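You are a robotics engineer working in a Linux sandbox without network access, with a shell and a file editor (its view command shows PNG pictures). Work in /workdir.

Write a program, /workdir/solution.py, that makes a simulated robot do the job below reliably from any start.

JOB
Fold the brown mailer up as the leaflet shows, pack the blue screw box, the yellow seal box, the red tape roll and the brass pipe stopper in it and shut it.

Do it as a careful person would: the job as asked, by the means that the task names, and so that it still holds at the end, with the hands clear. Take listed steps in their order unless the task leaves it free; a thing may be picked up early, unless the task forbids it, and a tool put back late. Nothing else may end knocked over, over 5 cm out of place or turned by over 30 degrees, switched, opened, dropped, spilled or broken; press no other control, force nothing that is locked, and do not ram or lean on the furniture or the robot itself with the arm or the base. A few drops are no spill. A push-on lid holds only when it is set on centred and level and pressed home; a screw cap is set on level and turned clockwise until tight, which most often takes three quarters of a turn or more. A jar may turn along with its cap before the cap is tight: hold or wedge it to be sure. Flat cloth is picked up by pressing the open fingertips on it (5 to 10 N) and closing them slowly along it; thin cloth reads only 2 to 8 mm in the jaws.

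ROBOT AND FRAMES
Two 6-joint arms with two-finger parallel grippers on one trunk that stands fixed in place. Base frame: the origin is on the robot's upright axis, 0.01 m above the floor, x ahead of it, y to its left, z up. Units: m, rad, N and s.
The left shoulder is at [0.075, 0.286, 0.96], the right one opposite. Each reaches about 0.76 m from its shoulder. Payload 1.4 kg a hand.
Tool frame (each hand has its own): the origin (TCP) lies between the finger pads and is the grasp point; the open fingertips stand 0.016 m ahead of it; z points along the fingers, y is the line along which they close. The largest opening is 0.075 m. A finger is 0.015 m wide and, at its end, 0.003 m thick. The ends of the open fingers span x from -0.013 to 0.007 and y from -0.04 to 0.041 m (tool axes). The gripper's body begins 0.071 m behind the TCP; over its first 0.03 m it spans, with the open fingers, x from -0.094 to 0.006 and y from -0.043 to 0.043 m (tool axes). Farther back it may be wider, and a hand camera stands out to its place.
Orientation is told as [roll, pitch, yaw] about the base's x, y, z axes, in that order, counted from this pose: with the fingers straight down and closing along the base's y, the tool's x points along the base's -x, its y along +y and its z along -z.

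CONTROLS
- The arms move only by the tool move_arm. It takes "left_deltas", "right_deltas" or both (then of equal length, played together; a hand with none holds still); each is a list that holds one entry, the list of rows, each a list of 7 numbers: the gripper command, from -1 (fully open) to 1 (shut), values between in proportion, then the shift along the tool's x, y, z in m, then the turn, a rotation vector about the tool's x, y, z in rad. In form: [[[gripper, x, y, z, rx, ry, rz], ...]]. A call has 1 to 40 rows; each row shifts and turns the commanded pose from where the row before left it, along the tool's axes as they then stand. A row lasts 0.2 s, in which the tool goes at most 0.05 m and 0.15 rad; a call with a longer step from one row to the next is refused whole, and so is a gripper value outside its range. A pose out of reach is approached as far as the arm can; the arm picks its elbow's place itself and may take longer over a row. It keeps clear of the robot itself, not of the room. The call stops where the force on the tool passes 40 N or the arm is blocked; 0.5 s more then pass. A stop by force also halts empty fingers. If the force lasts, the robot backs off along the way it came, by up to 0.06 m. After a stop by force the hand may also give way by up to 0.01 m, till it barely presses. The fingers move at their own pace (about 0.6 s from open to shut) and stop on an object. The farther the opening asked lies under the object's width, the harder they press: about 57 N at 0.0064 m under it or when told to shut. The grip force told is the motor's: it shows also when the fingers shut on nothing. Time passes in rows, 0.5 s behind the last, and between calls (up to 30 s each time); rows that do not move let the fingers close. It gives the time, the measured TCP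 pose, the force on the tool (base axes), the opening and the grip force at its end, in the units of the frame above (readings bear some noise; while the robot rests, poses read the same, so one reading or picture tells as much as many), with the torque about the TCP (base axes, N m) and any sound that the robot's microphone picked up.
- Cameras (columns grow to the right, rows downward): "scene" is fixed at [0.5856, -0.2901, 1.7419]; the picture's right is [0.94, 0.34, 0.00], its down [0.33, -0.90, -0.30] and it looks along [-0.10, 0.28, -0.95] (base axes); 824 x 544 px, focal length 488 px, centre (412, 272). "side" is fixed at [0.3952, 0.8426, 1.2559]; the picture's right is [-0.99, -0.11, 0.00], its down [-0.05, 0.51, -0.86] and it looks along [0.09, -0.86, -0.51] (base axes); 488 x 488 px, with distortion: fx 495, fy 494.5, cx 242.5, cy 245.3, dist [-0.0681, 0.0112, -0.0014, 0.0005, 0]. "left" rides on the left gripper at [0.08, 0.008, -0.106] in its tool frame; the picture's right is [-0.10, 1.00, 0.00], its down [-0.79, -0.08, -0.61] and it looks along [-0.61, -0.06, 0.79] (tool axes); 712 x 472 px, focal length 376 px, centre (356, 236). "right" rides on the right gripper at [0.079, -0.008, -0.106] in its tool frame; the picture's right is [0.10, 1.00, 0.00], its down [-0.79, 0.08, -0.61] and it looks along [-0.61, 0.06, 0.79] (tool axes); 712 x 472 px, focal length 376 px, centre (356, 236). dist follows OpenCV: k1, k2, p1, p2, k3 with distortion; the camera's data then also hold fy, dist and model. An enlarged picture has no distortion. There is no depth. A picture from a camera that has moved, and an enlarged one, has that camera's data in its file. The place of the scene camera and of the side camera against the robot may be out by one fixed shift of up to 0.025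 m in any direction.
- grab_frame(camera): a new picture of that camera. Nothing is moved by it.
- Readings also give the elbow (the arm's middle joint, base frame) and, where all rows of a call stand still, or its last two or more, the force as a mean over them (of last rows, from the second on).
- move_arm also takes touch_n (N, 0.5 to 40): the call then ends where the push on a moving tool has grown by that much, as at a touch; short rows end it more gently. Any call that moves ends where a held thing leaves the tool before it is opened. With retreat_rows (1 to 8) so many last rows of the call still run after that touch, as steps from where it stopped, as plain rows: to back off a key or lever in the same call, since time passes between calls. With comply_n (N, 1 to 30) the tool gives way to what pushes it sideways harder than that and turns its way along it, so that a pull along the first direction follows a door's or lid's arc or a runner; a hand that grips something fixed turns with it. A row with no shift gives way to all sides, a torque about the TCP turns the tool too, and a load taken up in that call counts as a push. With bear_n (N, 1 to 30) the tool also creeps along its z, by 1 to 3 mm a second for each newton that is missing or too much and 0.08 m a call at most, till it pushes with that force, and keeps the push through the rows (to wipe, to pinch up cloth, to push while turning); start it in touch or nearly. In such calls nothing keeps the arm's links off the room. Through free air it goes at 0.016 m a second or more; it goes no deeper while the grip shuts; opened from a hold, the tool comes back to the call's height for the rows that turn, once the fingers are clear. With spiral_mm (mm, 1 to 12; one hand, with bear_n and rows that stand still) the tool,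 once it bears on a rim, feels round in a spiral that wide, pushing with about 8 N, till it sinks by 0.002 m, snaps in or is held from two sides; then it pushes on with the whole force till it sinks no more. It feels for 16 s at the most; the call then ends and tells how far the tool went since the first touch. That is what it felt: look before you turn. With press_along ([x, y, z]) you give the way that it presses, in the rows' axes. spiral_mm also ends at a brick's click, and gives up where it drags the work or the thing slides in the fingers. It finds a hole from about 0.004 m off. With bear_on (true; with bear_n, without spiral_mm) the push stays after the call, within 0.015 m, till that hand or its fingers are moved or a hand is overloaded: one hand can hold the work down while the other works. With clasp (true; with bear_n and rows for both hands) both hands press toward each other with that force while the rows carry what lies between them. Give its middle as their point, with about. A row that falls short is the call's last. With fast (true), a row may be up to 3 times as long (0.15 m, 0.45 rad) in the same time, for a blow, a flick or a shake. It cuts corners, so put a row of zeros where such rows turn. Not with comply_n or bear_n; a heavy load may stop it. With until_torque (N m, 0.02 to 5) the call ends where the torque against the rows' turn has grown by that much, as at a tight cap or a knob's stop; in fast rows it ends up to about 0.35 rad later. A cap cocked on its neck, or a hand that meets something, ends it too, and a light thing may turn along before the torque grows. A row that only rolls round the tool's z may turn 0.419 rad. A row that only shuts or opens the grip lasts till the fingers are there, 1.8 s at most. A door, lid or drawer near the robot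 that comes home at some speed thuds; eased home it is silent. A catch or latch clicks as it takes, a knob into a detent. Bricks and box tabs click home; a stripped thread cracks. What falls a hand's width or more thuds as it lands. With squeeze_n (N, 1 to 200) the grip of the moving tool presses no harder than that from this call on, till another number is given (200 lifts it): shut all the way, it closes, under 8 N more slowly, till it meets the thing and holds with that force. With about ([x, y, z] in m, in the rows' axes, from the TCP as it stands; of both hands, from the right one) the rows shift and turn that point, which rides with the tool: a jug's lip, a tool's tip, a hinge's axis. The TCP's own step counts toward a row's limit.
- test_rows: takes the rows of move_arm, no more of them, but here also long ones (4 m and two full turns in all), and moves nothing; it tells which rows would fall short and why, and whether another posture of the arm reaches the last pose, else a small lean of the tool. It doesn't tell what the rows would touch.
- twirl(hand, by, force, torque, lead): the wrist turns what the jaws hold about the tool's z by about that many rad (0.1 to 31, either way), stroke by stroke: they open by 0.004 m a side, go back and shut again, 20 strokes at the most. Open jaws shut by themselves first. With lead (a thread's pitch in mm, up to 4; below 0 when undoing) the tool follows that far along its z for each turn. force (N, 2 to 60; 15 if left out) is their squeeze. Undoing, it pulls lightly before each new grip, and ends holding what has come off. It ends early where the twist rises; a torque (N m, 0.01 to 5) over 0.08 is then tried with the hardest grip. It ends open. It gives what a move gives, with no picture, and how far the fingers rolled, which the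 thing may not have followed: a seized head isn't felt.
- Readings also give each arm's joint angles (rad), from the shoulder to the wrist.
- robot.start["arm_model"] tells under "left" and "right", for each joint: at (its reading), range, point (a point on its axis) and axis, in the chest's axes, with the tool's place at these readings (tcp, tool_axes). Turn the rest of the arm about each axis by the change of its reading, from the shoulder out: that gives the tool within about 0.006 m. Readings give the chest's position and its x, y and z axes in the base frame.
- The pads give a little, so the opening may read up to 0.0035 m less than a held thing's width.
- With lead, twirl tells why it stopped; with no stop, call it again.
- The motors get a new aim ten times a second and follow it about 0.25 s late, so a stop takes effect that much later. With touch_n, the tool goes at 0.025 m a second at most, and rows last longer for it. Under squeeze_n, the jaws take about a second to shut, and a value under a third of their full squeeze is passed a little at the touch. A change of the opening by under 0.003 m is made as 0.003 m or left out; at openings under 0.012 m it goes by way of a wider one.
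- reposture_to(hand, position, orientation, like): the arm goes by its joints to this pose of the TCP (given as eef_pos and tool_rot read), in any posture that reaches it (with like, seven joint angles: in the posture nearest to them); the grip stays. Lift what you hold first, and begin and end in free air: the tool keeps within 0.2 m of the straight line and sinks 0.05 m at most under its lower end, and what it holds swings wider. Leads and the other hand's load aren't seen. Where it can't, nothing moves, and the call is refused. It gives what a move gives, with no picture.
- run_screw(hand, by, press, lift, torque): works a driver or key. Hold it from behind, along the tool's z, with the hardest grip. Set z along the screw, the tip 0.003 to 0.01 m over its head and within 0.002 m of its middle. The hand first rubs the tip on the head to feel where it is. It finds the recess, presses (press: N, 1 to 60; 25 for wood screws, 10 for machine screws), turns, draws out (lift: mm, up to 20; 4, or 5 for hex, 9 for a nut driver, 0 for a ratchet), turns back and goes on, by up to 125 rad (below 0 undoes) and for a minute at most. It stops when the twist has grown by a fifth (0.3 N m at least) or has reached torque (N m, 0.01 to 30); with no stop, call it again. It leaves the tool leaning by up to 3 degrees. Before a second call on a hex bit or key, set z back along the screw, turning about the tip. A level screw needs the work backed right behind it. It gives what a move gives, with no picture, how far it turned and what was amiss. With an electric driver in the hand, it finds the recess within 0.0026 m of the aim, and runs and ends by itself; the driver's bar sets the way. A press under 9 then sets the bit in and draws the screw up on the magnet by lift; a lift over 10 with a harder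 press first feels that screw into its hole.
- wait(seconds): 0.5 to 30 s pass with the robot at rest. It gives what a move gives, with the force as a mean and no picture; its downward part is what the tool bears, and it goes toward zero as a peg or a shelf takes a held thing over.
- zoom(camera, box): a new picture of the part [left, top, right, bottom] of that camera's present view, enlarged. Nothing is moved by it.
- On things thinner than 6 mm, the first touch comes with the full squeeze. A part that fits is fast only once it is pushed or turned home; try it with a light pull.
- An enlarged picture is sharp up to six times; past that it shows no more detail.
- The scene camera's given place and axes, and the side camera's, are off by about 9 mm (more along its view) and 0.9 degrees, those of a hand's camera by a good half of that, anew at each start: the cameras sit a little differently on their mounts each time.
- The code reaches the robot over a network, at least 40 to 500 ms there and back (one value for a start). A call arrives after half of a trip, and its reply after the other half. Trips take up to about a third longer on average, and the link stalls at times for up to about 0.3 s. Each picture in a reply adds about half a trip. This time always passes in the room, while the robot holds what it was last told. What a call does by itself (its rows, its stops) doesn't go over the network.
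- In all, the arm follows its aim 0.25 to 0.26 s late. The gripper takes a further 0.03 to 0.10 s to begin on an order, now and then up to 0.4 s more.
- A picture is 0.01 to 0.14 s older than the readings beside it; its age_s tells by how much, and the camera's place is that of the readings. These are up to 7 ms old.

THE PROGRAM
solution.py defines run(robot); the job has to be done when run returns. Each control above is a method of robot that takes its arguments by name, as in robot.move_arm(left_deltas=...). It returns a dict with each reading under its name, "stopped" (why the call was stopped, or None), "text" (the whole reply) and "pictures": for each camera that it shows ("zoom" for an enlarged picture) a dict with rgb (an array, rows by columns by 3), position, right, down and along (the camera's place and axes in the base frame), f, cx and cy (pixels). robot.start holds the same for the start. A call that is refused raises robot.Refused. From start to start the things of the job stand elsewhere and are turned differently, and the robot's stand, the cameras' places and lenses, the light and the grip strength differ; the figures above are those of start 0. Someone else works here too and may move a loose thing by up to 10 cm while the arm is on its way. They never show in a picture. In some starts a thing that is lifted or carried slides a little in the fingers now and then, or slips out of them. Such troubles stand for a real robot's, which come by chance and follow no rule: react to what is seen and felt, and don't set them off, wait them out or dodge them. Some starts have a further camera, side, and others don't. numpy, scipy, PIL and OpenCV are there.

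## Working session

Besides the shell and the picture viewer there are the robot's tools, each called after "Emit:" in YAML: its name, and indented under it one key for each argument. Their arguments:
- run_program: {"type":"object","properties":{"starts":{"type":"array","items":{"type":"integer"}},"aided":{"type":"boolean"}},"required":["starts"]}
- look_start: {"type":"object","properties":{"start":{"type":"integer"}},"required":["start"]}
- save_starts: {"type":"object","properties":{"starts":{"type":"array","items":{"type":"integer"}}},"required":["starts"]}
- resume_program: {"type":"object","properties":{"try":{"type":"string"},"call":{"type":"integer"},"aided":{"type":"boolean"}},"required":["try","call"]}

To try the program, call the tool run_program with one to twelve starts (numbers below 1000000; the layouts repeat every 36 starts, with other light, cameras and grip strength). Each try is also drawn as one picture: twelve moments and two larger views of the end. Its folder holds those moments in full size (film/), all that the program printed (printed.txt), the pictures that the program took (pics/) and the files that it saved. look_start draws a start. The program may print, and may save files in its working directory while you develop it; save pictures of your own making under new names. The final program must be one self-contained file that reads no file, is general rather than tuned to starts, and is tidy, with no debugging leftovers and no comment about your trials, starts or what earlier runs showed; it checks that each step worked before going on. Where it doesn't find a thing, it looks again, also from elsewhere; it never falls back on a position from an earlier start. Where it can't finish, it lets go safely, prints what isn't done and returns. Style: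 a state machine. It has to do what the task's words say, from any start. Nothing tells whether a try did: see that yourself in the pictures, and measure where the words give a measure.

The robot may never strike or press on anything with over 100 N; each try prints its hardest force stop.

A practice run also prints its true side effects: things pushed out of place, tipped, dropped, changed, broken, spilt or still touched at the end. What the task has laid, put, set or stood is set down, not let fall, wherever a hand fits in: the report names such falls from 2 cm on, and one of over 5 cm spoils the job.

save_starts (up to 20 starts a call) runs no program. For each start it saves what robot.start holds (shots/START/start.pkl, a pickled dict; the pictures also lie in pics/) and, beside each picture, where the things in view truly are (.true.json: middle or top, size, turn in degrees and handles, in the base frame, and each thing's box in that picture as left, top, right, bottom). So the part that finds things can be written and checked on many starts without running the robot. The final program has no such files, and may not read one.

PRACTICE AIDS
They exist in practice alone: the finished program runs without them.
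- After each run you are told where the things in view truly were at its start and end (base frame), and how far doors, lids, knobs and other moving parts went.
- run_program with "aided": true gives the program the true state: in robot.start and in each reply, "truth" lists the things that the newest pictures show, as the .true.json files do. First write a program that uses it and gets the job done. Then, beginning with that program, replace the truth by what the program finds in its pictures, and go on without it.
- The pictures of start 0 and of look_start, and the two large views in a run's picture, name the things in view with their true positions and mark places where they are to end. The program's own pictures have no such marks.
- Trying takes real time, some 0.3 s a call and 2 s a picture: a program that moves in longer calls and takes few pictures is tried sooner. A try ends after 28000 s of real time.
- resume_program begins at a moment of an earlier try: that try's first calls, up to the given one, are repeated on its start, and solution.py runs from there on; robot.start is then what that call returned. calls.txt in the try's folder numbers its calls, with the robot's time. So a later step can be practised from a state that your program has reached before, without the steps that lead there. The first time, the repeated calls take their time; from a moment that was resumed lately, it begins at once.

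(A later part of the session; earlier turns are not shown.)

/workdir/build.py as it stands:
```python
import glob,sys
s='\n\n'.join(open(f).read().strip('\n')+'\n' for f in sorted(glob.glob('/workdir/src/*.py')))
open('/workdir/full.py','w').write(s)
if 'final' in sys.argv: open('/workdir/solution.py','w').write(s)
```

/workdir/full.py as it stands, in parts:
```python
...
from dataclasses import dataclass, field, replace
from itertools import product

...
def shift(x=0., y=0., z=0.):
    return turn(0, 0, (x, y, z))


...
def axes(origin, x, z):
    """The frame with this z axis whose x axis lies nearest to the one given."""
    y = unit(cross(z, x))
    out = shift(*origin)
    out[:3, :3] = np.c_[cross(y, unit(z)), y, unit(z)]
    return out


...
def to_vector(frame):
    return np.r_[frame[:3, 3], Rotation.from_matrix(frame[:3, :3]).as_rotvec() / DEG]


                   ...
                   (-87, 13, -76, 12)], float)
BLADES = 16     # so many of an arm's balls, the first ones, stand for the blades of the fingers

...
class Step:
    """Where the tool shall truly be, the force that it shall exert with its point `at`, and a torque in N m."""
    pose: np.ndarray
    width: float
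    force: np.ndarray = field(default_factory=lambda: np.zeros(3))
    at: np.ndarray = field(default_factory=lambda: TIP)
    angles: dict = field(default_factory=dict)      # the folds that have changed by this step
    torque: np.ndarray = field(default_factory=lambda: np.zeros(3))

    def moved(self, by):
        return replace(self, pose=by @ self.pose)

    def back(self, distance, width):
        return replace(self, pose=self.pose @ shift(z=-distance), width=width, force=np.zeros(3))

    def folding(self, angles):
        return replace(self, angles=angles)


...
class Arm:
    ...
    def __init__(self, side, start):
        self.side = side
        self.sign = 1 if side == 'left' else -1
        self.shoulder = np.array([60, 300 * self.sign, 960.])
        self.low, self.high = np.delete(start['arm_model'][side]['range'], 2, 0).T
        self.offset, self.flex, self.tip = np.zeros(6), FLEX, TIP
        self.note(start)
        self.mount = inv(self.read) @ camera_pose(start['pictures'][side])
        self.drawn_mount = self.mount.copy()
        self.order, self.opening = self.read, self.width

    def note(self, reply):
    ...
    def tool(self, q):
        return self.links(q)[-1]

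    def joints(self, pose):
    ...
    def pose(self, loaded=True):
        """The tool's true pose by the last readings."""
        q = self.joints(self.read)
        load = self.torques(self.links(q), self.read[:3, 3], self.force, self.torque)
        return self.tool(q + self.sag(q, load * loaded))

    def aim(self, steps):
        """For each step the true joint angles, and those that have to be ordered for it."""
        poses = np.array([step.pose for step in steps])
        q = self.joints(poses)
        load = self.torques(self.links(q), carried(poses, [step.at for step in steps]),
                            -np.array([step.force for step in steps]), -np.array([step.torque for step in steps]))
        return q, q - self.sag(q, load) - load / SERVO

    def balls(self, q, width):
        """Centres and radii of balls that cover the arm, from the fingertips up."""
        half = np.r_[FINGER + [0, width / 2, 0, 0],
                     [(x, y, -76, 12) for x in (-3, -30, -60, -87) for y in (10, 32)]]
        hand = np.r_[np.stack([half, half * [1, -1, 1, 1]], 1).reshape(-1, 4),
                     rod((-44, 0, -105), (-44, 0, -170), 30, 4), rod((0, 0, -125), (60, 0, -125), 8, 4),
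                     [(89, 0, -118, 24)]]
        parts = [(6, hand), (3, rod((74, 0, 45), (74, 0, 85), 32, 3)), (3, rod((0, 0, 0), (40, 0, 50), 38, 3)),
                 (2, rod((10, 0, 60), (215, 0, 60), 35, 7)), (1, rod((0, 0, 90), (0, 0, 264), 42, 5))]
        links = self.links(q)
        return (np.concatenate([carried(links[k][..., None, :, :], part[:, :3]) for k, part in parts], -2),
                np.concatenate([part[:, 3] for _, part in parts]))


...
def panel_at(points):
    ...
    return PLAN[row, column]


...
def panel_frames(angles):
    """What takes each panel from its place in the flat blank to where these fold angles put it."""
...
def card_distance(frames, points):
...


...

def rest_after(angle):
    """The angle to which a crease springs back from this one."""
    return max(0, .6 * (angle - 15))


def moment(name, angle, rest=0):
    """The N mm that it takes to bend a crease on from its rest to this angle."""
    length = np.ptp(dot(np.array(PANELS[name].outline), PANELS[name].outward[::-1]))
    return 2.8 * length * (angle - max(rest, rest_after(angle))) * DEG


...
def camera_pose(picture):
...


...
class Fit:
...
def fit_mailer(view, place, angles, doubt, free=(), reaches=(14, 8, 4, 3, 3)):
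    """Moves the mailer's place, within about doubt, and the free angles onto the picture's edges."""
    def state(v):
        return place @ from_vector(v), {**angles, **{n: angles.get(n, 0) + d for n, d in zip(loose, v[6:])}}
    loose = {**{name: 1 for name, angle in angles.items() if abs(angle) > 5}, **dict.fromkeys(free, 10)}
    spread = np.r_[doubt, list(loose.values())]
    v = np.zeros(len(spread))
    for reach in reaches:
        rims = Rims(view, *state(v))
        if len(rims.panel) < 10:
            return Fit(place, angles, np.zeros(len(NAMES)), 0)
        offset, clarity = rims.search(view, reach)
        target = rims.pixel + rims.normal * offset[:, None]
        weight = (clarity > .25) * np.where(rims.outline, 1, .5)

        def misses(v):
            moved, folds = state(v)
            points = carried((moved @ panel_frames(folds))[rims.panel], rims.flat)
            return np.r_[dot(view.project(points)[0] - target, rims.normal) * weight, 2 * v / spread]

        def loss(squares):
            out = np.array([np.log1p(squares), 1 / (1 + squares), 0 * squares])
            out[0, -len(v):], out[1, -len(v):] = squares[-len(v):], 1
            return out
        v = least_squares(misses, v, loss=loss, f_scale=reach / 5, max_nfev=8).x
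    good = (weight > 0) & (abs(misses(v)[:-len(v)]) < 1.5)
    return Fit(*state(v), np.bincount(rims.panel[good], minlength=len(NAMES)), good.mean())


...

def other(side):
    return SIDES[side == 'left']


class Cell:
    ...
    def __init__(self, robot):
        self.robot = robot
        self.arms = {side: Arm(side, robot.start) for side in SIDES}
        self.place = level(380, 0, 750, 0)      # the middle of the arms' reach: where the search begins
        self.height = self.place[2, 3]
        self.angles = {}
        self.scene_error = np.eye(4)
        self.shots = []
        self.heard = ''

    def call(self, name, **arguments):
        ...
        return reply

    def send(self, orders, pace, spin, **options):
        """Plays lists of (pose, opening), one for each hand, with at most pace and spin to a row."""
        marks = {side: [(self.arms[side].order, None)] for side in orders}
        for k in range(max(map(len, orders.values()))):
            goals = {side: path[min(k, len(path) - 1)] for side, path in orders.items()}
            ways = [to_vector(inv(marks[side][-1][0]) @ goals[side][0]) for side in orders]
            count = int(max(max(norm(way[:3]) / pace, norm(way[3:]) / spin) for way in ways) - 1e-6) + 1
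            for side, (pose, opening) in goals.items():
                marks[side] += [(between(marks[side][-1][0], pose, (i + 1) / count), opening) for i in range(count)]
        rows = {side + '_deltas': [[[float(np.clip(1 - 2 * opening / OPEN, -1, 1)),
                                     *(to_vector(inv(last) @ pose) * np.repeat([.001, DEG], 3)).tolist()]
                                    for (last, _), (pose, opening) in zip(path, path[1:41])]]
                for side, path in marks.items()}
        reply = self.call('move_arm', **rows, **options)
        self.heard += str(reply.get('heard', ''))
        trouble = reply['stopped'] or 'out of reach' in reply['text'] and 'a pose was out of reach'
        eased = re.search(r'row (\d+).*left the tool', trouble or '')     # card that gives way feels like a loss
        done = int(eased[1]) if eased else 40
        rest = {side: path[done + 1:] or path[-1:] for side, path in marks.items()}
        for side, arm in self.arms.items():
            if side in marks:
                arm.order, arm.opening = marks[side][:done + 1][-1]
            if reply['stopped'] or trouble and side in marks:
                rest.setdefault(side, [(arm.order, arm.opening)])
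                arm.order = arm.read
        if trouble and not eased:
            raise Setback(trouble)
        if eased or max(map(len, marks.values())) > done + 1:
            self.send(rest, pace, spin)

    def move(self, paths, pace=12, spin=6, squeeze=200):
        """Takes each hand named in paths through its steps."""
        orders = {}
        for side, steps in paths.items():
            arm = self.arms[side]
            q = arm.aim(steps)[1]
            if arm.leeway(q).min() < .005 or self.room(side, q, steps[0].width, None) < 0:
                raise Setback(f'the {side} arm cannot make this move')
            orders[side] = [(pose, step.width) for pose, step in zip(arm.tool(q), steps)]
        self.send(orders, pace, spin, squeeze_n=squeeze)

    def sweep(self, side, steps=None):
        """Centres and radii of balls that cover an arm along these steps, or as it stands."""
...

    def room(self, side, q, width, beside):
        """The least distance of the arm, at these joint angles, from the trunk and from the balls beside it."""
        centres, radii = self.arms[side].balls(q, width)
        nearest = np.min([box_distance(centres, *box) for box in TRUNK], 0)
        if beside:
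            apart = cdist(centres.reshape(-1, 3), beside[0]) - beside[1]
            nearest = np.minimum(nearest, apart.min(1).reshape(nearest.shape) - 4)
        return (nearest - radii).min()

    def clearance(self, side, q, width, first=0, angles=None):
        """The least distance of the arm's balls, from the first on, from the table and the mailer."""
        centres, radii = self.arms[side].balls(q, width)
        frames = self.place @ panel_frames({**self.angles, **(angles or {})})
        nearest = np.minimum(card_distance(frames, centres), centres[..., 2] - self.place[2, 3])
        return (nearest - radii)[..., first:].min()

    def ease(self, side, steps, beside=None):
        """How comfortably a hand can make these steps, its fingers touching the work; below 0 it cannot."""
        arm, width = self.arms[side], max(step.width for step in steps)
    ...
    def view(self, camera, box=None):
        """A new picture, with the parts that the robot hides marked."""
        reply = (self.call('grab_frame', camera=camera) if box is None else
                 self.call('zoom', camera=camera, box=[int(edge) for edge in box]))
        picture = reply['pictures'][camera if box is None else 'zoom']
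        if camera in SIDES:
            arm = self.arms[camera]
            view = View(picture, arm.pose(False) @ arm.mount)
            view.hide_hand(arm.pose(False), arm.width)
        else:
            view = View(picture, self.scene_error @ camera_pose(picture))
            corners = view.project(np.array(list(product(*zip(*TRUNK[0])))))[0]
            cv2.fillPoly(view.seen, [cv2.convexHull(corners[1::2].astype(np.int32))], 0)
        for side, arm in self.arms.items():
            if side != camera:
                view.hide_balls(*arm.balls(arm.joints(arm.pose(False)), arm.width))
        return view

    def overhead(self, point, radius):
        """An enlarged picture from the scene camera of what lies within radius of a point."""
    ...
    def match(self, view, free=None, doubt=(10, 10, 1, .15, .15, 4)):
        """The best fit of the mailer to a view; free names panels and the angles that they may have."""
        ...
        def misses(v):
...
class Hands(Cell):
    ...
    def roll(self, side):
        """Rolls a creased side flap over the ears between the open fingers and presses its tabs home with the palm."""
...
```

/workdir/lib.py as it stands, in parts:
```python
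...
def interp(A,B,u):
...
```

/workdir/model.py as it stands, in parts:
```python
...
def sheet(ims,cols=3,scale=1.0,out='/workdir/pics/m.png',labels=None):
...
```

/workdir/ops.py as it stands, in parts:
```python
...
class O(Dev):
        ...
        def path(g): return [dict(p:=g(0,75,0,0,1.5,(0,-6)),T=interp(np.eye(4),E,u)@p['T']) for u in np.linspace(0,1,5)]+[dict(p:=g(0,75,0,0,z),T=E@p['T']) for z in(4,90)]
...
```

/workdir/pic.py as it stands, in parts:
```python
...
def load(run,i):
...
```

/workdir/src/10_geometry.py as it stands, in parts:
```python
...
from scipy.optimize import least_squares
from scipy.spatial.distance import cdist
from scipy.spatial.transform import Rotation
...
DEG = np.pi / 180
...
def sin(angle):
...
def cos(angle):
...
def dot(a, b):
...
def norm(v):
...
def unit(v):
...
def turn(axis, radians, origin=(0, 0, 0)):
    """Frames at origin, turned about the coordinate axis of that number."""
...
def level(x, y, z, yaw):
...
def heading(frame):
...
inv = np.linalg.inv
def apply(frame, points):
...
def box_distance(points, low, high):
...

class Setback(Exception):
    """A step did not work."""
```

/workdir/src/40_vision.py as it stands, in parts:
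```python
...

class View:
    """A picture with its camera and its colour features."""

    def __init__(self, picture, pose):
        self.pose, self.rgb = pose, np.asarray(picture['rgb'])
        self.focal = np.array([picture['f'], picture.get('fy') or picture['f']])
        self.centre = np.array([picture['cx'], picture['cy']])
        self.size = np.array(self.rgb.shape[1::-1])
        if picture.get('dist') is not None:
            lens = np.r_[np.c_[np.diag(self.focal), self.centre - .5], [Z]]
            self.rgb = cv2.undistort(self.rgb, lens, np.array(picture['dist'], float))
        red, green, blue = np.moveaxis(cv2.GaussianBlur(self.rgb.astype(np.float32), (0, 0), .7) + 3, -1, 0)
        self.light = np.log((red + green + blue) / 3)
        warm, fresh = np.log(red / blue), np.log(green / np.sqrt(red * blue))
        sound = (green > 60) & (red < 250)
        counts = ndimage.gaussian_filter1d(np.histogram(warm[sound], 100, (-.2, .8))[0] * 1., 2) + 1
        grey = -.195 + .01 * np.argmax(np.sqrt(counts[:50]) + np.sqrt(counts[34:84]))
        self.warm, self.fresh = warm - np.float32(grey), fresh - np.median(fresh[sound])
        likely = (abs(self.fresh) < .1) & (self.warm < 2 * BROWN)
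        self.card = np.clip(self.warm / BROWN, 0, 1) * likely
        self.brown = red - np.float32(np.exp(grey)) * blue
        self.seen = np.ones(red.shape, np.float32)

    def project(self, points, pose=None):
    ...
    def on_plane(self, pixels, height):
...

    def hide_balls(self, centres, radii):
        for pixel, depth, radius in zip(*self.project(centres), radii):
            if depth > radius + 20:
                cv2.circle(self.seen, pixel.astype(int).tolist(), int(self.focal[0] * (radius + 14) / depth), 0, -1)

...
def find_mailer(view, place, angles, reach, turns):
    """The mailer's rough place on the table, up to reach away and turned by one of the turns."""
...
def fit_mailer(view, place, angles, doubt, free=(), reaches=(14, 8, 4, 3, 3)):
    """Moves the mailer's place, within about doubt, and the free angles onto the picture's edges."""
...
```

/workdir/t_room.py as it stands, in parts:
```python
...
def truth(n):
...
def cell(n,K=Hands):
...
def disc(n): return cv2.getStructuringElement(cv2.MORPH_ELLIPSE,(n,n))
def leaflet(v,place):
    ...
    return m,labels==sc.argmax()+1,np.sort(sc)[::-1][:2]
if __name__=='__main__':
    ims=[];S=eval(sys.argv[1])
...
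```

View /workdir/pics/m.png

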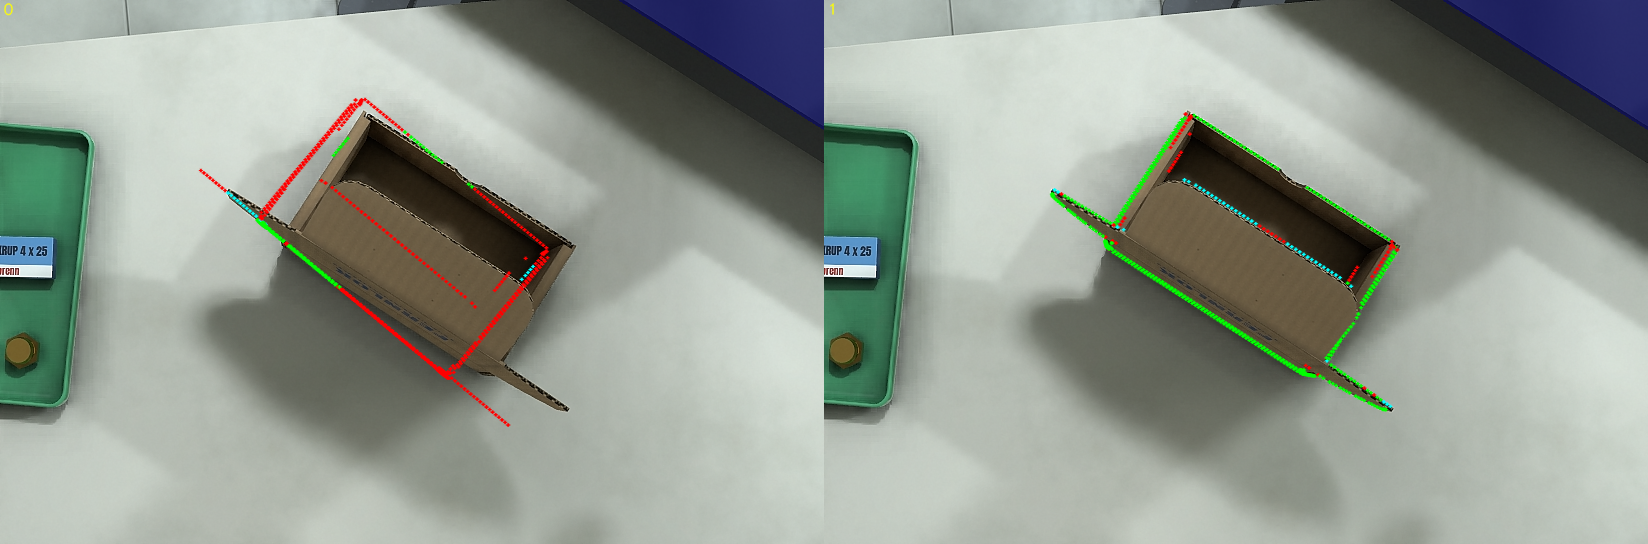

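```bash
cd /workdir && cp -r src src_v7 && python3 - <<'E'
import re
def sub(f,a,b,n=1):
    s=open(f).read(); assert s.count(a)>=1,(f,a); open(f,'w').write(s.replace(a,b) if n==0 else s.replace(a,b,n))
sub('src/10_geometry.py','from scipy.spatial.distance','from scipy.spatial import ConvexHull\nfrom scipy.spatial.distance')
sub('src/10_geometry.py','class Setback','''def fence(points):
    """The half planes that bound the convex hull of these points in x and y."""
    return ConvexHull(points[:, :2], qhull_options='QJ').equations


def outside(planes, points):
    return (points[..., :2] @ planes[:, :2].T + planes[:, 2]).max(-1)


class Setback''')
sub('src/40_vision.py','fresh - np.median(fresh[sound])','fresh - np.median(fresh[abs(fresh) < .15])')
sub('src/40_vision.py','''    def hide_balls(''','''    def coloured(self, hues):
        hue = (np.arctan2(self.fresh, self.warm) / DEG - hues[0]) % 360
        mask = ((hue < hues[1] - hues[0]) & (np.hypot(self.fresh, self.warm - .15) > .5)).astype(np.uint8)
        return cv2.morphologyEx(cv2.morphologyEx(mask, cv2.MORPH_OPEN, disc(3)), cv2.MORPH_CLOSE, disc(5))

    def hide_balls(''')
sub('src/40_vision.py','class View:','''def disc(size):
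    return cv2.getStructuringElement(cv2.MORPH_ELLIPSE, (size, size))


class View:''')
open('src/40_vision.py','a').write('''

def fit_thing(view, kind, stance, start, rim):
    """Moves a thing that rests in this stance from start onto the rim of a patch; gives how well it fits, and it."""
    size = abs(stance[:3, :3]) @ kind.size
    points, normals = (apply(stance, part) for part in kind.skin())
    points[:, 2] += size[2] / 2
    scale = view.project(start[:3, 3])[1] / view.focal[0]

    def shown(frame):
        facing = dot(normals, unit(apply(inv(frame), view.pose[:3, 3]) - points))
        return view.project(apply(frame, points[facing >= min(.12, np.quantile(facing, .8))]))[0]

    def gaps(v):
        return (outside(fence(shown(start @ level(*v[:2], 0, v[2]))), rim) + .5) * scale
    v, slack = np.zeros(3), max(1.5, scale)
    for soft in (size.max() / 8, slack):      # what hides a part of the thing only draws the patch's rim inward
        v = least_squares(lambda v: np.maximum(gap := gaps(v), soft * np.tanh(gap / soft)), v, max_nfev=10).x
    frame = start @ level(*v[:2], 0, v[2])
    areas = [cv2.contourArea(cv2.convexHull(np.float32(pixels))) for pixels in (rim, shown(frame))]
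    return (np.exp(-(gaps(v) / slack) ** 2 / 2).mean() * min(areas) / max(areas),
            Lying(frame, size, kind.rounding * round(abs(stance[2, 2])), kind.hollow))


def find_thing(view, kind, floor):
    """The thing of this kind that fits a patch of its colour best, or None; floor tells the height under a point."""
    patches = []
    for contour in cv2.findContours(view.coloured(kind.hues), cv2.RETR_EXTERNAL, cv2.CHAIN_APPROX_NONE)[0]:
        corners = cv2.convexHull(contour)[:, 0]
        if len(corners) < 4:
            continue
        ring = np.r_[corners, corners[:1]] + .5
        lengths = np.r_[0, np.cumsum(norm(np.diff(ring, axis=0)))]
        rim = np.stack([np.interp(np.linspace(0, lengths[-1], 60), lengths, part) for part in ring.T], -1)
        height = floor(view.on_plane(rim.mean(0), floor() + kind.size[2] / 2))
        middle = view.on_plane(rim.mean(0), height + kind.size[2] / 2)
        area = cv2.contourArea(corners) * (view.project(middle)[1] / view.focal[0]) ** 2
        if .25 < area / kind.size[0] / kind.size[1] < 2.5 and norm(middle[:2]) < 1100:
            patches.append((rim, (*middle[:2], height)))
    for stances, need in (([np.eye(4)], .5), ([turn(0, np.pi), turn(0, np.pi / 2), turn(1, np.pi / 2)], .7)):
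        score, lying = max((fit_thing(view, kind, stance, level(*foot, yaw), rim)
                            for (rim, foot), stance, yaw in product(patches, stances, range(0, 360, 45))),
                           key=lambda fit: fit[0], default=(0, None))
        if score > need:
            lying.score = score
            return lying
    return None


def find_leaflet(view, place):
    """Points on the table around the largest printed area with brown drawings that is not the blank, or None."""
    pixels = np.stack(np.meshgrid(*map(np.arange, view.size)), -1) + .5
    ground = view.on_plane(pixels, place[2, 3])
    known = (panel_at(apply(inv(place), ground)) >= 0) | (view.fresh > .2) | (view.seen < .5)
    ink = (cv2.morphologyEx(view.light, cv2.MORPH_BLACKHAT, disc(7)) > .12) > cv2.dilate(np.uint8(known), disc(25))
    printed = cv2.morphologyEx(cv2.morphologyEx(np.uint8(ink), cv2.MORPH_CLOSE, disc(35)), cv2.MORPH_OPEN, disc(21))
    drawn = ((view.card > .6) & (view.light > np.median(view.light) - .8)
             & (cv2.morphologyEx(view.light, cv2.MORPH_BLACKHAT, np.ones((41, 41))) > .3))
    labels = ndimage.label(printed)[0]
    counts = np.bincount(labels[drawn], minlength=2)[1:]
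    return ground[labels == counts.argmax() + 1] if counts.max() > 400 else None
''')
open('src/35_things.py','w').write('''# ---------------------------------------------------------------- loose things

def rounded(size, radius):
    """Points round a rectangle with rounded corners, and the outward direction at each."""
    angles = (np.arange(0, 360, 90)[:, None] + np.linspace(.01, 89.99, 7)).ravel()
    outward = np.c_[cos(angles), sin(angles), 0 * angles]
    return np.sign(outward) * (np.array(size) / 2 - radius) + radius * outward, outward


@dataclass
class Kind:
    hues: tuple
    size: tuple
    rounding: float = 0
    label: float = 0        # width of the white strip on its top
    taper: float = 1        # of its top against its foot
    banded: bool = False    # its sides have another colour
    hollow: bool = False

    def skin(self):
        """The corners of its coloured faces about its middle, and where each one's face looks."""
        ring, outward = rounded(self.size, self.rounding)
        up = np.tile(Z, (len(ring), 1))
        top, foot = ring * self.taper + up * self.size[2] / 2, ring - up * self.size[2] / 2
        faces = [(np.maximum(top, (-np.inf, self.label - self.size[1] / 2, 0)), up), (foot, -up)]
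        return np.concatenate(faces if self.banded else faces + [(top, outward), (foot, outward)], 1)


TRAY = 'green tray'
KINDS = {'blue screw box': Kind((152, 205), (56, 32, 16), label=10),
         'yellow seal box': Kind((8, 45), (52, 36, 16), label=11.5),
         'red tape roll': Kind((-55, -6), (47, 47, 16), 23.5, banded=True),
         'brass pipe stopper': Kind((6, 55), (27, 27, 20), 13.5, taper=.8),
         TRAY: Kind((90, 150), (160, 220, 22), 12, hollow=True)}
GOODS = [name for name in KINDS if name != TRAY]


@dataclass
class Lying:
    """A loose thing as it lies: a level frame under its middle, and its size along that frame."""
    frame: np.ndarray
    size: np.ndarray
    rounding: float
    hollow: bool = False

    def moved(self, by):
        return replace(self, frame=by @ self.frame)

    def outline(self):
        ring = apply(self.frame, rounded(self.size, self.rounding)[0])
        return np.linspace(ring, np.roll(ring, 1, 0), 6, endpoint=False).reshape(-1, 3)

    def beside(self, points):
        """How far the points lie from it as seen from above."""
        half = self.size[:2] / 2 - self.rounding
        return box_distance(apply(inv(self.frame), points)[..., :2], -half, half) - self.rounding

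    def distance(self, points):
        aside = abs(self.beside(points) + 2) - 2 if self.hollow else self.beside(points)
        return box_distance(np.stack([aside, points[..., 2] - self.frame[2, 3] - self.size[2]], -1), -np.inf, 0)
''')
E
python3 build.py; cat > t_things.py <<'E'
from t_room import *
from pic import load
import time
def floor(c): return lambda p=None: c.height-1.4+4*(p is not None)
T=truth(33)
for i in (0,2,3,4):
    v,k=load(74,i); out=[]
    for n,kind in KINDS.items():
        t=time.time(); l=find_thing(v,kind,lambda p=None:753.8+4*(n!=TRAY)); tr=T.get(n,dict(centre=[.586,-.259],yaw=118))
        out.append(f'{n[:4]} -' if l is None else f"{n[:4]} {l.score:.2f} {(l.frame[:2,3]-np.array(tr['centre'][:2])*1000).round()} {(heading(l.frame)-tr['yaw']+90)%180-90:.0f} h{l.size[2]:.0f} {time.time()-t:.1f}s")
    print(i,' | '.join(out))
W={}
for s in range(36):
    c=cell(s); v=c.view('scene'); T=truth(s); f=fit_mailer(v,find_mailer(v,c.place,{},45,range(-4,5,2)),{},(30,30,30,1,1,10),(),(8,4,3,3)); v.pose=c.place@inv(f.place)@v.pose; out=[]
    for n,kind in KINDS.items():
        l=find_thing(v,kind,lambda p=None:c.height-1.4+4*(n!=TRAY))
        out.append('-' if l is None else f'{l.score:.2f}'+(f"/{norm(l.frame[:2,3]-np.array(T[n]['centre'][:2])*1000):.0f}" if n in T else '')+(f"/{(heading(l.frame)-T[n]['yaw']+90)%180-90:.0f}" if 'box' in n else ''))
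    W[s]=(l,fence(find_leaflet(v,c.place)),find_leaflet(v,c.place)[::50]); print(s,*out,end=' || ' if s%2==0 else '\n')
pickle.dump(W,open('rooms.pkl','wb'))
E
python3 t_things.py
```

```text
0 blue 0.96 [-9.  0.] 0 h16 0.2s | yell 0.96 [-9.  1.] -0 h16 0.3s | red  0.83 [-10.   1.] 64 h16 0.1s | bras 0.68 [-8. -0.] -63 h20 0.3s | gree 0.71 [-10.   1.] -0 h22 0.2s
2 blue 0.97 [-10.  -3.] -0 h16 0.2s | yell - | red  0.95 [-15.  -4.] 67 h16 0.1s | bras 0.58 [-9. -4.] -11 h20 0.3s | gree -
3 blue 0.95 [-12.  -2.] 1 h16 0.2s | yell 0.66 [-9. -0.] 0 h16 0.2s | red  - | bras - | gree -
4 blue 0.84 [-13.  -5.] 1 h16 0.2s | yell 0.67 [-11.  -2.] 0 h16 0.2s | red  - | bras 0.51 [-14.  -6.] 23 h20 0.3s | gree -
0 0.57/0/0 0.83/12/-1 0.83/2 0.66/2 0.75 || 1 0.80/5/-1 - 0.91/4 - -
2 0.63/5/-10 - 0.89/3 - - || 3 0.66/6/-9 - 0.88/3 0.55/3 -
4 0.77/5/3 - 0.90/3 0.71/4 - || 5 0.57/7/11 0.81/12/-1 0.89/4 - 0.59
6 0.83/6/0 0.72/5/-3 0.85/4 - - || 7 0.62/2/2 0.72/8/-79 0.86/2 0.62/1 0.57
8 0.78/6/14 - 0.85/3 - - || 9 0.82/2/-1 0.80/2/-0 0.87/2 - 0.66
10 0.66/10/2 0.55/13/6 0.90/2 0.61/1 0.63 || 11 0.85/2/1 0.57/11/2 0.91/3 0.51/3 0.56
12 0.64/2/-0 0.66/3/-1 0.88/2 0.62/2 0.72 || 13 0.65/4/-12 0.72/1/2 0.88/1 - -
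14 0.52/8/11 0.56/15/-7 0.84/3 0.58/4 0.87 || 15 0.70/14/-1 0.81/5/-2 0.78/1 0.60/2 0.70
16 0.84/11/-1 0.52/12/10 0.89/1 0.71/1 0.77 || 17 0.63/6/10 0.74/5/-2 0.89/2 0.55/1 0.62
18 0.86/1/2 0.67/2/5 0.87/2 0.70/3 0.52 || 19 0.87/3/1 0.62/11/-4 0.85/4 0.55/0 0.50
20 0.74/2/-7 0.64/9/3 0.88/2 - 0.55 || 21 0.60/11/-4 - 0.89/3 0.68/1 0.67
22 - - 0.87/1 - 0.65 || 23 0.57/15/5 - 0.86/2 0.58/3 0.67
24 0.72/3/3 0.80/8/-75 0.85/2 - 0.65 || 25 0.80/3/0 0.80/3/1 0.88/3 0.57/3 0.65
26 0.84/3/0 0.85/3/-0 0.83/3 0.58/1 0.71 || 27 0.75/4/-8 0.59/11/-1 0.86/3 - 0.60
28 - - 0.91/3 - 0.64 || 29 0.67/6/-8 0.57/14/-0 0.89/3 0.55/4 -
30 0.82/10/0 0.55/1/-1 0.89/1 0.55/2 0.64 || 31 0.79/2/-1 0.59/14/0 0.88/1 0.53/2 0.82
32 0.65/12/-2 0.83/4/1 0.76/1 0.51/2 0.64 || 33 0.67/5/9 0.51/2/-3 0.89/1 0.74/1 0.56
34 0.83/3/-3 0.59/10/6 0.88/5 - 0.53 || 35 0.71/6/-10 0.52/7/-15 0.90/4 - -
```

```bash
cd /workdir && cat > /tmp/a.py <<'E'
import sys; sys.path.insert(0,'/workdir')
from t_room import *
from pic import load
ims=[]
def show(v,n,z,p):
    kind=KINDS[n]; m=v.coloured(kind.hues); uv,d=v.project(p); r=int((160 if n==TRAY else 30)*v.focal[0]/d); x0,y0=np.maximum(0,uv.astype(int)-r); k=360/(2*r)
    im=cv2.resize(v.rgb[y0:y0+2*r,x0:x0+2*r],None,fx=k,fy=k,interpolation=cv2.INTER_CUBIC); mm=cv2.resize(m[y0:y0+2*r,x0:x0+2*r],im.shape[1::-1],interpolation=cv2.INTER_NEAREST_EXACT)
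    cv2.drawContours(im,cv2.findContours(mm,cv2.RETR_EXTERNAL,1)[0],-1,(255,0,255),1)
    l=find_thing(v,kind,lambda p=None:z)
    if l:
        for q in (v.project(apply(l.frame,kind.skin()[0]+Z*l.size[2]/2))[0]-[x0,y0])*k: cv2.circle(im,q.astype(int).tolist(),1,(255,255,0),-1)
    ims.append(im)
for s in (1,2,4,34):
    c=cell(s); v=c.view('scene'); T=truth(s); f=fit_mailer(v,find_mailer(v,c.place,{},45,range(-4,5,2)),{},(30,30,30,1,1,10),(),(8,4,3,3)); v.pose=c.place@inv(f.place)@v.pose
    show(v,TRAY,c.height-1.4,np.mean([T[n]['centre'] for n in GOODS],0)*1000)
show(load(74,0)[0],TRAY,753.8,(577,-259,760))
for i in (0,2,4): show(load(74,i)[0],GOODS[3],757.8,(616,-195,767))
sheet(ims,4,1)
E
python3 /tmp/a.py
```

```text
(no output)
```

View /workdir/pics/m.png

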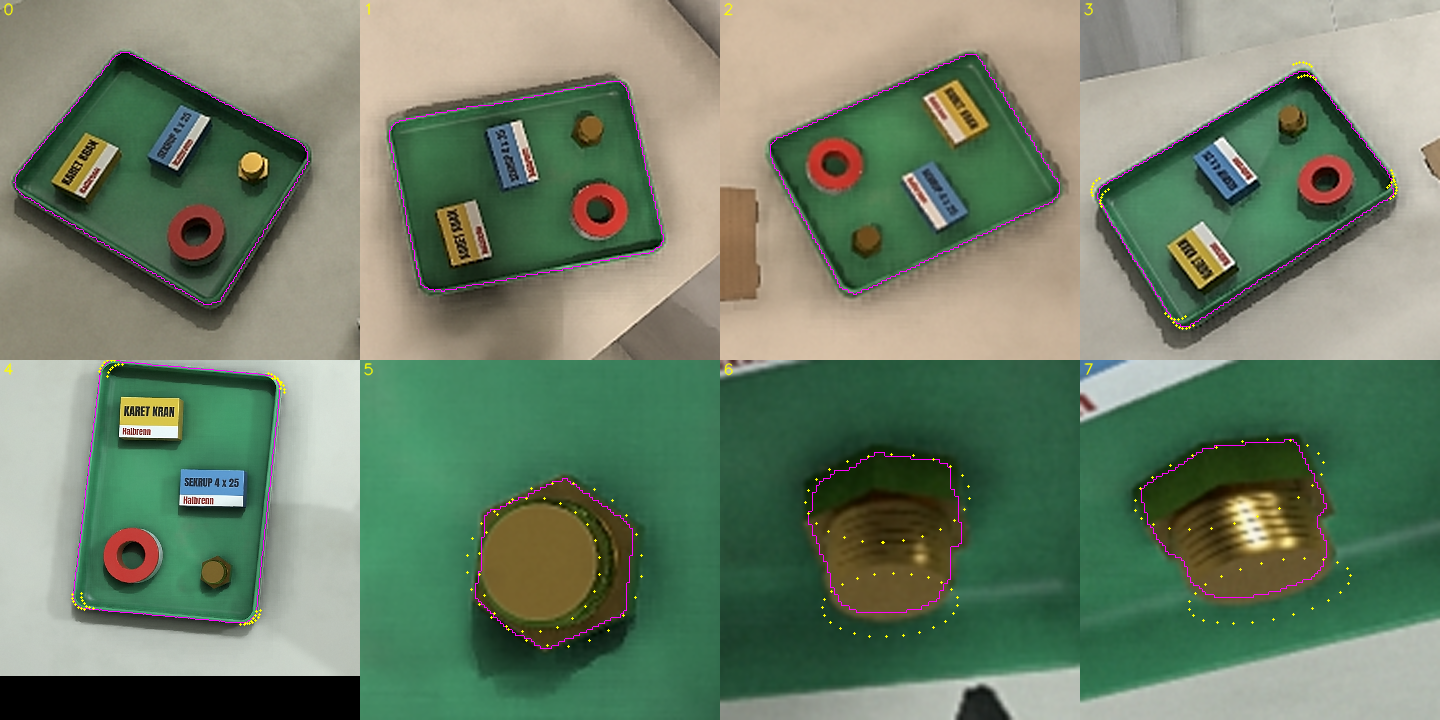

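```bash
cd /workdir && cat > ed.py <<'E'
import re
def sub(f,a,b,n=1):
    f=find(f); s=open(f).read(); assert s.count(a)>=1,(f,a); assert n==0 or s.count(a)==1,('many',f,a); open(f,'w').write(s.replace(a,b))
def find(f):
    import glob; return glob.glob(f'/workdir/src/{f}*')[0] if f[0].isdigit() else '/workdir/'+f
def span_of(s,name):
    m=re.search(r'^( *)(@\w+\n *)?(def|class) '+name+r'\b.*\n',s,re.M); assert m,name
    e=re.search(r'^ {0,%d}\S'%len(m[1]),s[m.end():],re.M); end=m.end()+e.start() if e else len(s)
    return m.start(),len(s[:end].rstrip('\n'))+1
def put(f,name,text):
    f=find(f); s=open(f).read(); a,b=span_of(s,name); open(f,'w').write(s[:a]+text.strip('\n')+'\n'+s[b:] if text else s[:a]+s[b:].lstrip('\n'))
def get(f,name):
    s=open(find(f)).read(); a,b=span_of(s,name); return s[a:b]
if __name__=='__main__':
    import sys,glob
    for n in sys.argv[1:]:
        for f in sorted(glob.glob('/workdir/src/*.py')):
            try: print('#',f[-14:]); t=get(f[9:],n)
            except AssertionError: print('\033[F',end='') if 0 else None; continue
            print(t)
E
sed -i "s/try: print('#',f\[-14:\]); t=get/try: t=get/; s/except AssertionError: .*/except AssertionError: continue/; s/^            print(t)/            print('#',f[13:15]); print(t)/" ed.py
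python3 - <<'E'
from ed import *
# ---- arm
sub('20',"BLADES = 16     # so many of an arm's balls, the first ones, stand for the blades of the fingers",
"""ENDS, BLADES = 3, 17      # so many of an arm's balls, the first ones, cover its load and fingertips, and its blades
CAMERA = 53             # the number of the ball that covers its camera""")
sub('20',"""    torque: np.ndarray = field(default_factory=lambda: np.zeros(3))
""","""    place: np.ndarray = None                        # where the mailer has been drawn to by then
""")
sub('20','''be, the force that it shall exert with its point `at`, and a torque in N m."""''','''be, and the force that it shall exert with its point `at`."""''')
sub('20',"-np.array([step.force for step in steps]), -np.array([step.torque for step in steps]))","-np.array([step.force for step in steps]))")
sub('20',"        self.order, self.opening = self.read, self.width\n","        self.order, self.opening, self.squeeze = self.read, self.width, 200\n        self.load = 0       # radius of the thing that the hand carries\n")
sub('20',"hand = np.r_[np.stack(","hand = np.r_[[(0, 0, 6, self.load)], np.stack(")
# ---- mailer
put('30','rest_after','''
def rest_after(angle):
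    """The angle to which a crease springs back after it has been held at this one for a while."""
    return .6 * angle
''')
sub('30',"max(rest, rest_after(angle))","max(rest, rest_after(angle - 15))")
sub('35',"(27, 27, 20), 13.5, taper=.8","(26, 26, 19), 13, taper=.8"); sub('35',"(160, 220, 22)","(159, 219, 22)")
# ---- vision
sub('40',"np.zeros(3), max(1.5, scale)","np.zeros(3), 1 + scale + size.max() / 80"); sub('40',"(size.max() / 8, slack)","(size.max() / 5, 2 * slack)")
put('40','find_thing','''
def find_patches(view, kind, floor):
    """Rim and foot of each patch that has about a kind's colour and size; floor tells the height under a point."""
    patches = []
    for contour in cv2.findContours(view.coloured(kind.hues), cv2.RETR_EXTERNAL, cv2.CHAIN_APPROX_NONE)[0]:
        corners = cv2.convexHull(contour)[:, 0]
        ring = np.r_[corners, corners[:1]] + .5
        lengths = np.r_[0, np.cumsum(norm(np.diff(ring, axis=0)))]
        rim = np.stack([np.interp(np.linspace(0, lengths[-1], 60), lengths, part) for part in ring.T], -1)
        height = floor(view.on_plane(rim.mean(0), floor(0 * Z) + kind.size[2] / 2))
        middle = view.on_plane(rim.mean(0), height + kind.size[2] / 2)
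        share = cv2.contourArea(corners) * (view.project(middle)[1] / view.focal[0]) ** 2 / np.prod(kind.size[:2])
        if .15 < share < 2.5 and norm(middle[:2]) < 1100:
            patches.append((abs(np.log(share)), rim, np.r_[middle[:2], height]))
    return [patch[1:] for patch in sorted(patches, key=lambda patch: patch[0])[:4]]


def find_thing(view, kind, floor):
    """The thing of this kind that fits one of the patches best, or None."""
    patches = find_patches(view, kind, floor)
    for stances, need in (([np.eye(4)], .62), ([turn(0, np.pi), turn(0, np.pi / 2), turn(1, np.pi / 2)], .8)):
        score, lying = max((fit_thing(view, kind, stance, level(*foot, yaw), rim)
                            for (rim, foot), stance, yaw in product(patches, stances, range(0, 360, 45))),
                           key=lambda fit: fit[0], default=(0, None))
        view.score = score
        if score > need:
            return lying
    return None
''')
sub('40',"(abs(misses(v)[:-len(v)]) < 1.5)","(abs(misses(v)[:-len(v)]) < 2)")
sub('40',"{name: 1 for name, angle in angles.items() if abs(angle) > 5}","{name: 1.5 for name, angle in angles.items() if abs(angle) > 5}")
# ---- cell
sub('50','def other(side):','''PARKED = np.array([-65, -38, 130, 78, 90, 80]) * DEG       # folded up over the trunk
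LEAFLET = 330       # height of the leaflet on its stand


def other(side):''')
sub('50',"        self.scene_error = np.eye(4)\n","""        self.things, self.packed = {}, {}       # the loose things by name: on the table, and in the mailer's frame
        self.handled = None                     # the one that a hand is meant to touch
        self.leaflet = self.table = None        # fences round the leaflet and round what is known to be table
        self.scene_error = np.eye(4)
""")
sub('50',"""                arm.order, arm.opening = marks[side][:done + 1][-1]
""","""                arm.order, arm.opening = marks[side][:done + 1][-1]
                arm.squeeze = squeeze
""")
sub('50',"def send(self, orders, pace, spin, **options):","def send(self, orders, pace, spin, squeeze):")
sub('50',"**rows, **options)","**rows, squeeze_n=squeeze)"); sub('50',"self.send(rest, pace, spin)","self.send(rest, pace, spin, squeeze)"); sub('50',"spin, squeeze_n=squeeze)","spin, squeeze)")
put('50','room','''
    def room(self, side, q, width, beside):
        """The least distance of the arm, at these joint angles, from the trunk, itself and the balls beside it."""
        centres, radii = self.arms[side].balls(q, width)
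        nearest = np.min([box_distance(centres, *box) for box in TRUNK], 0)
        if beside:
            apart = cdist(centres.reshape(-1, 3), beside[0]) - beside[1]
            nearest = np.minimum(nearest, apart.min(1).reshape(nearest.shape) - 4)
        upper_arm = norm(centres[..., -5:, :] - centres[..., [CAMERA], :]).min() - radii[-1] - radii[CAMERA]
        return min((nearest - radii).min(), upper_arm)

    def clutter(self, points):
        """How far the points are from the loose things and from the leaflet."""
        far = [thing.distance(points) for name, thing in self.things.items() if name != self.handled]
        if self.leaflet is not None:
            far.append(np.maximum(outside(self.leaflet, points) - 20, points[..., 2] - self.height - LEAFLET))
        return np.min(far, 0, initial=1000)
''')
put('50','clearance','''
    def clearance(self, side, q, step, first=0):
        """The least distance of the arm's balls from other things and, from the first on, from table and mailer."""
        centres, radii = self.arms[side].balls(q, step.width)
        frames = (self.place if step.place is None else step.place) @ panel_frames({**self.angles, **step.angles})
        nearest = np.minimum(card_distance(frames, centres), centres[..., 2] - self.place[2, 3])
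        return min((nearest - radii)[..., first:].min(), (self.clutter(centres) - radii).min())
''')
put('50','ease','''
    def ease(self, side, steps, beside=None, first=BLADES):
        """How comfortably a hand can make these steps, its first balls touching the work; below 0 it cannot."""
        arm, width = self.arms[side], max(step.width for step in steps)
        leeway = arm.leeway(arm.joints(np.array([step.pose for step in steps]))).min()
        if leeway < -.05:
            return leeway - 1
        true, ordered = arm.aim(steps)
        ease = min(arm.leeway(np.r_[true - arm.offset, ordered]).min(), true[:, 2].min() - .45,
                   self.room(side, np.r_[true, ordered], width, beside) / 150)
        return ease if ease < 0 else min(ease, *(self.clearance(side, *part, first) / 20 for part in zip(true, steps)))
''')
put('50','travel','''
    def travel(self, side, step, squeeze=200):
        """Takes a hand through free air to a step, keeping near the robot's middle."""
        arm, beside = self.arms[side], self.sweep(other(side))
        start, end = arm.joints(arm.order), arm.aim([step])[1][0]
        hand = Step(step.pose, max(arm.width, step.width))

        def free(q):
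            return np.array([self.room(side, q, hand.width, beside), self.clearance(side, q + arm.offset, hand),
                             arm.leeway(q).min() * 500, 500 - abs(arm.tool(q)[..., 1, 3]).max()])

        def raised(q, height):
            pose = arm.tool(q)
            inward = unit((arm.shoulder - pose[:3, 3]) * [1, 1, 0]) * height * .3
            return np.clip(arm.joints(shift(*inward + height * Z) @ pose), arm.low + .05, arm.high - .05)
        need, chance = np.minimum(15, np.minimum(free(start), free(end)) - [2, 2, 2, 30]), np.random.default_rng(0)
        routes = [[]] + [[raised(start, a), raised(end, b)]
                         for a, b in sorted(product((0, 50, 110, 180), repeat=2), key=sum)]
        routes += [[raised(start, a), raised((start + end) / 2, 100) + chance.normal(0, spread, 6), raised(end, b)]
                   for spread in np.linspace(.2, .6, 30) for a, b in product((0, 60), repeat=2)]
        for route in routes:
            marks = [start, *route, end]
            path = np.concatenate([np.linspace(a, b, int(abs(b - a).max() / .09) + 2)[1:]
                                   for a, b in zip(marks, marks[1:])])
            if all(free(path) >= need):
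                self.send({side: [(pose, step.width) for pose in arm.tool(path)]}, 48, 8.4, squeeze)
                if norm(to_vector(inv(arm.order) @ arm.read) / np.repeat([8, 3], 3)) > 1 + arm.load:
                    arm.order = arm.read
                return
        raise Setback(f'the {side} arm finds no free way')
''')
put('50','park','''
    def park(self, *sides):
        for arm in map(self.arms.get, sides):
            if abs(arm.joints(arm.read) - PARKED).max() > .15:
                self.travel(arm.side, Step(arm.tool(PARKED + arm.offset), OPEN))

    def dwell(self, seconds=7):
        """Holds still while a bent crease takes its set."""
        self.call('wait', seconds=seconds)
''')
sub('50',"View(picture, self.scene_error @ camera_pose(picture))","View(picture, (self.scene_error if camera == 'scene' else np.eye(4)) @ camera_pose(picture))")
put('50','look','''
    def views(self, point, radius):
        """Pictures of what lies about a point: by the scene camera, then by each hand from above."""
        self.park(*SIDES)
        yield self.overhead(point, radius)
        for side, arm in self.arms.items():
            away = (point - arm.shoulder) * [1, 1, 0]
            x, y, _ = arm.shoulder + unit(away) * np.clip(norm(away) - 130, 250, 420)
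            step = Step(level(x, y, self.height + 200, heading(axes(X, away, Z))) @ turn(1, np.pi), OPEN)
            if self.ease(side, [step], first=0) > .02:
                self.travel(side, step)
                view = self.view(side)
                self.park(side)
                yield view

    def recognise(self, view, free=None):
        """Brings the mailer's place, and the free angles, up to date; tells whether the view shows the mailer."""
        fit = self.match(view, free)
        if fit.share < .5 or fit.matched.sum() < 40:
            return False
        self.place = fit.place
        self.angles.update({name: fit.angles[name] for name in free or () if fit.matched[NAMES.index(name)] > 5})
        return True

    def locate(self, free=None):
        """Finds the mailer again, with both hands out of the way."""
        if not any(self.recognise(view, free) for view in self.views(apply(self.place, (0, 50, 30)), 260)):
            raise Setback('the mailer is not to be seen')

    def inside(self, point):
        return box_distance(apply(inv(self.place), point)[:2], (-88, -56), (88, 56)) < 0

    def floor(self, name):
        """What tells how high the surface is on which this thing lies at a point."""
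        def height(point):
            on_tray = name != TRAY and TRAY in self.things and self.things[TRAY].beside(point) < 0
            return self.height - CARD / 2 + (4 if on_tray else CARD * self.inside(point))
        return height

    def search(self, name):
        """Finds a loose thing: where it was, where any camera shows its colour, or from elsewhere."""
        def views():
            if name in self.things:
                yield self.overhead(last, radius)
            for camera in sorted(set(self.robot.start['pictures']) - set(SIDES)):
                for _, foot in find_patches(self.view(camera), kind, floor):
                    yield from islice(self.views(foot, radius), 1 if camera == 'scene' else 3)
            yield from self.views(last, 2 * radius)
        kind, floor, radius = KINDS[name], self.floor(name), 100 + KINDS[name].size[1] / 3
        last = self.things[name].frame[:3, 3] if name in self.things else self.place[:3, 3]
        self.park(*SIDES)
        for view in views():
            if found := find_thing(view, kind, floor):
                self.things[name] = found
                return True
        return False
''')
sub('10',"from itertools import product","from itertools import islice, product")
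E
```

```text
(no output)
```

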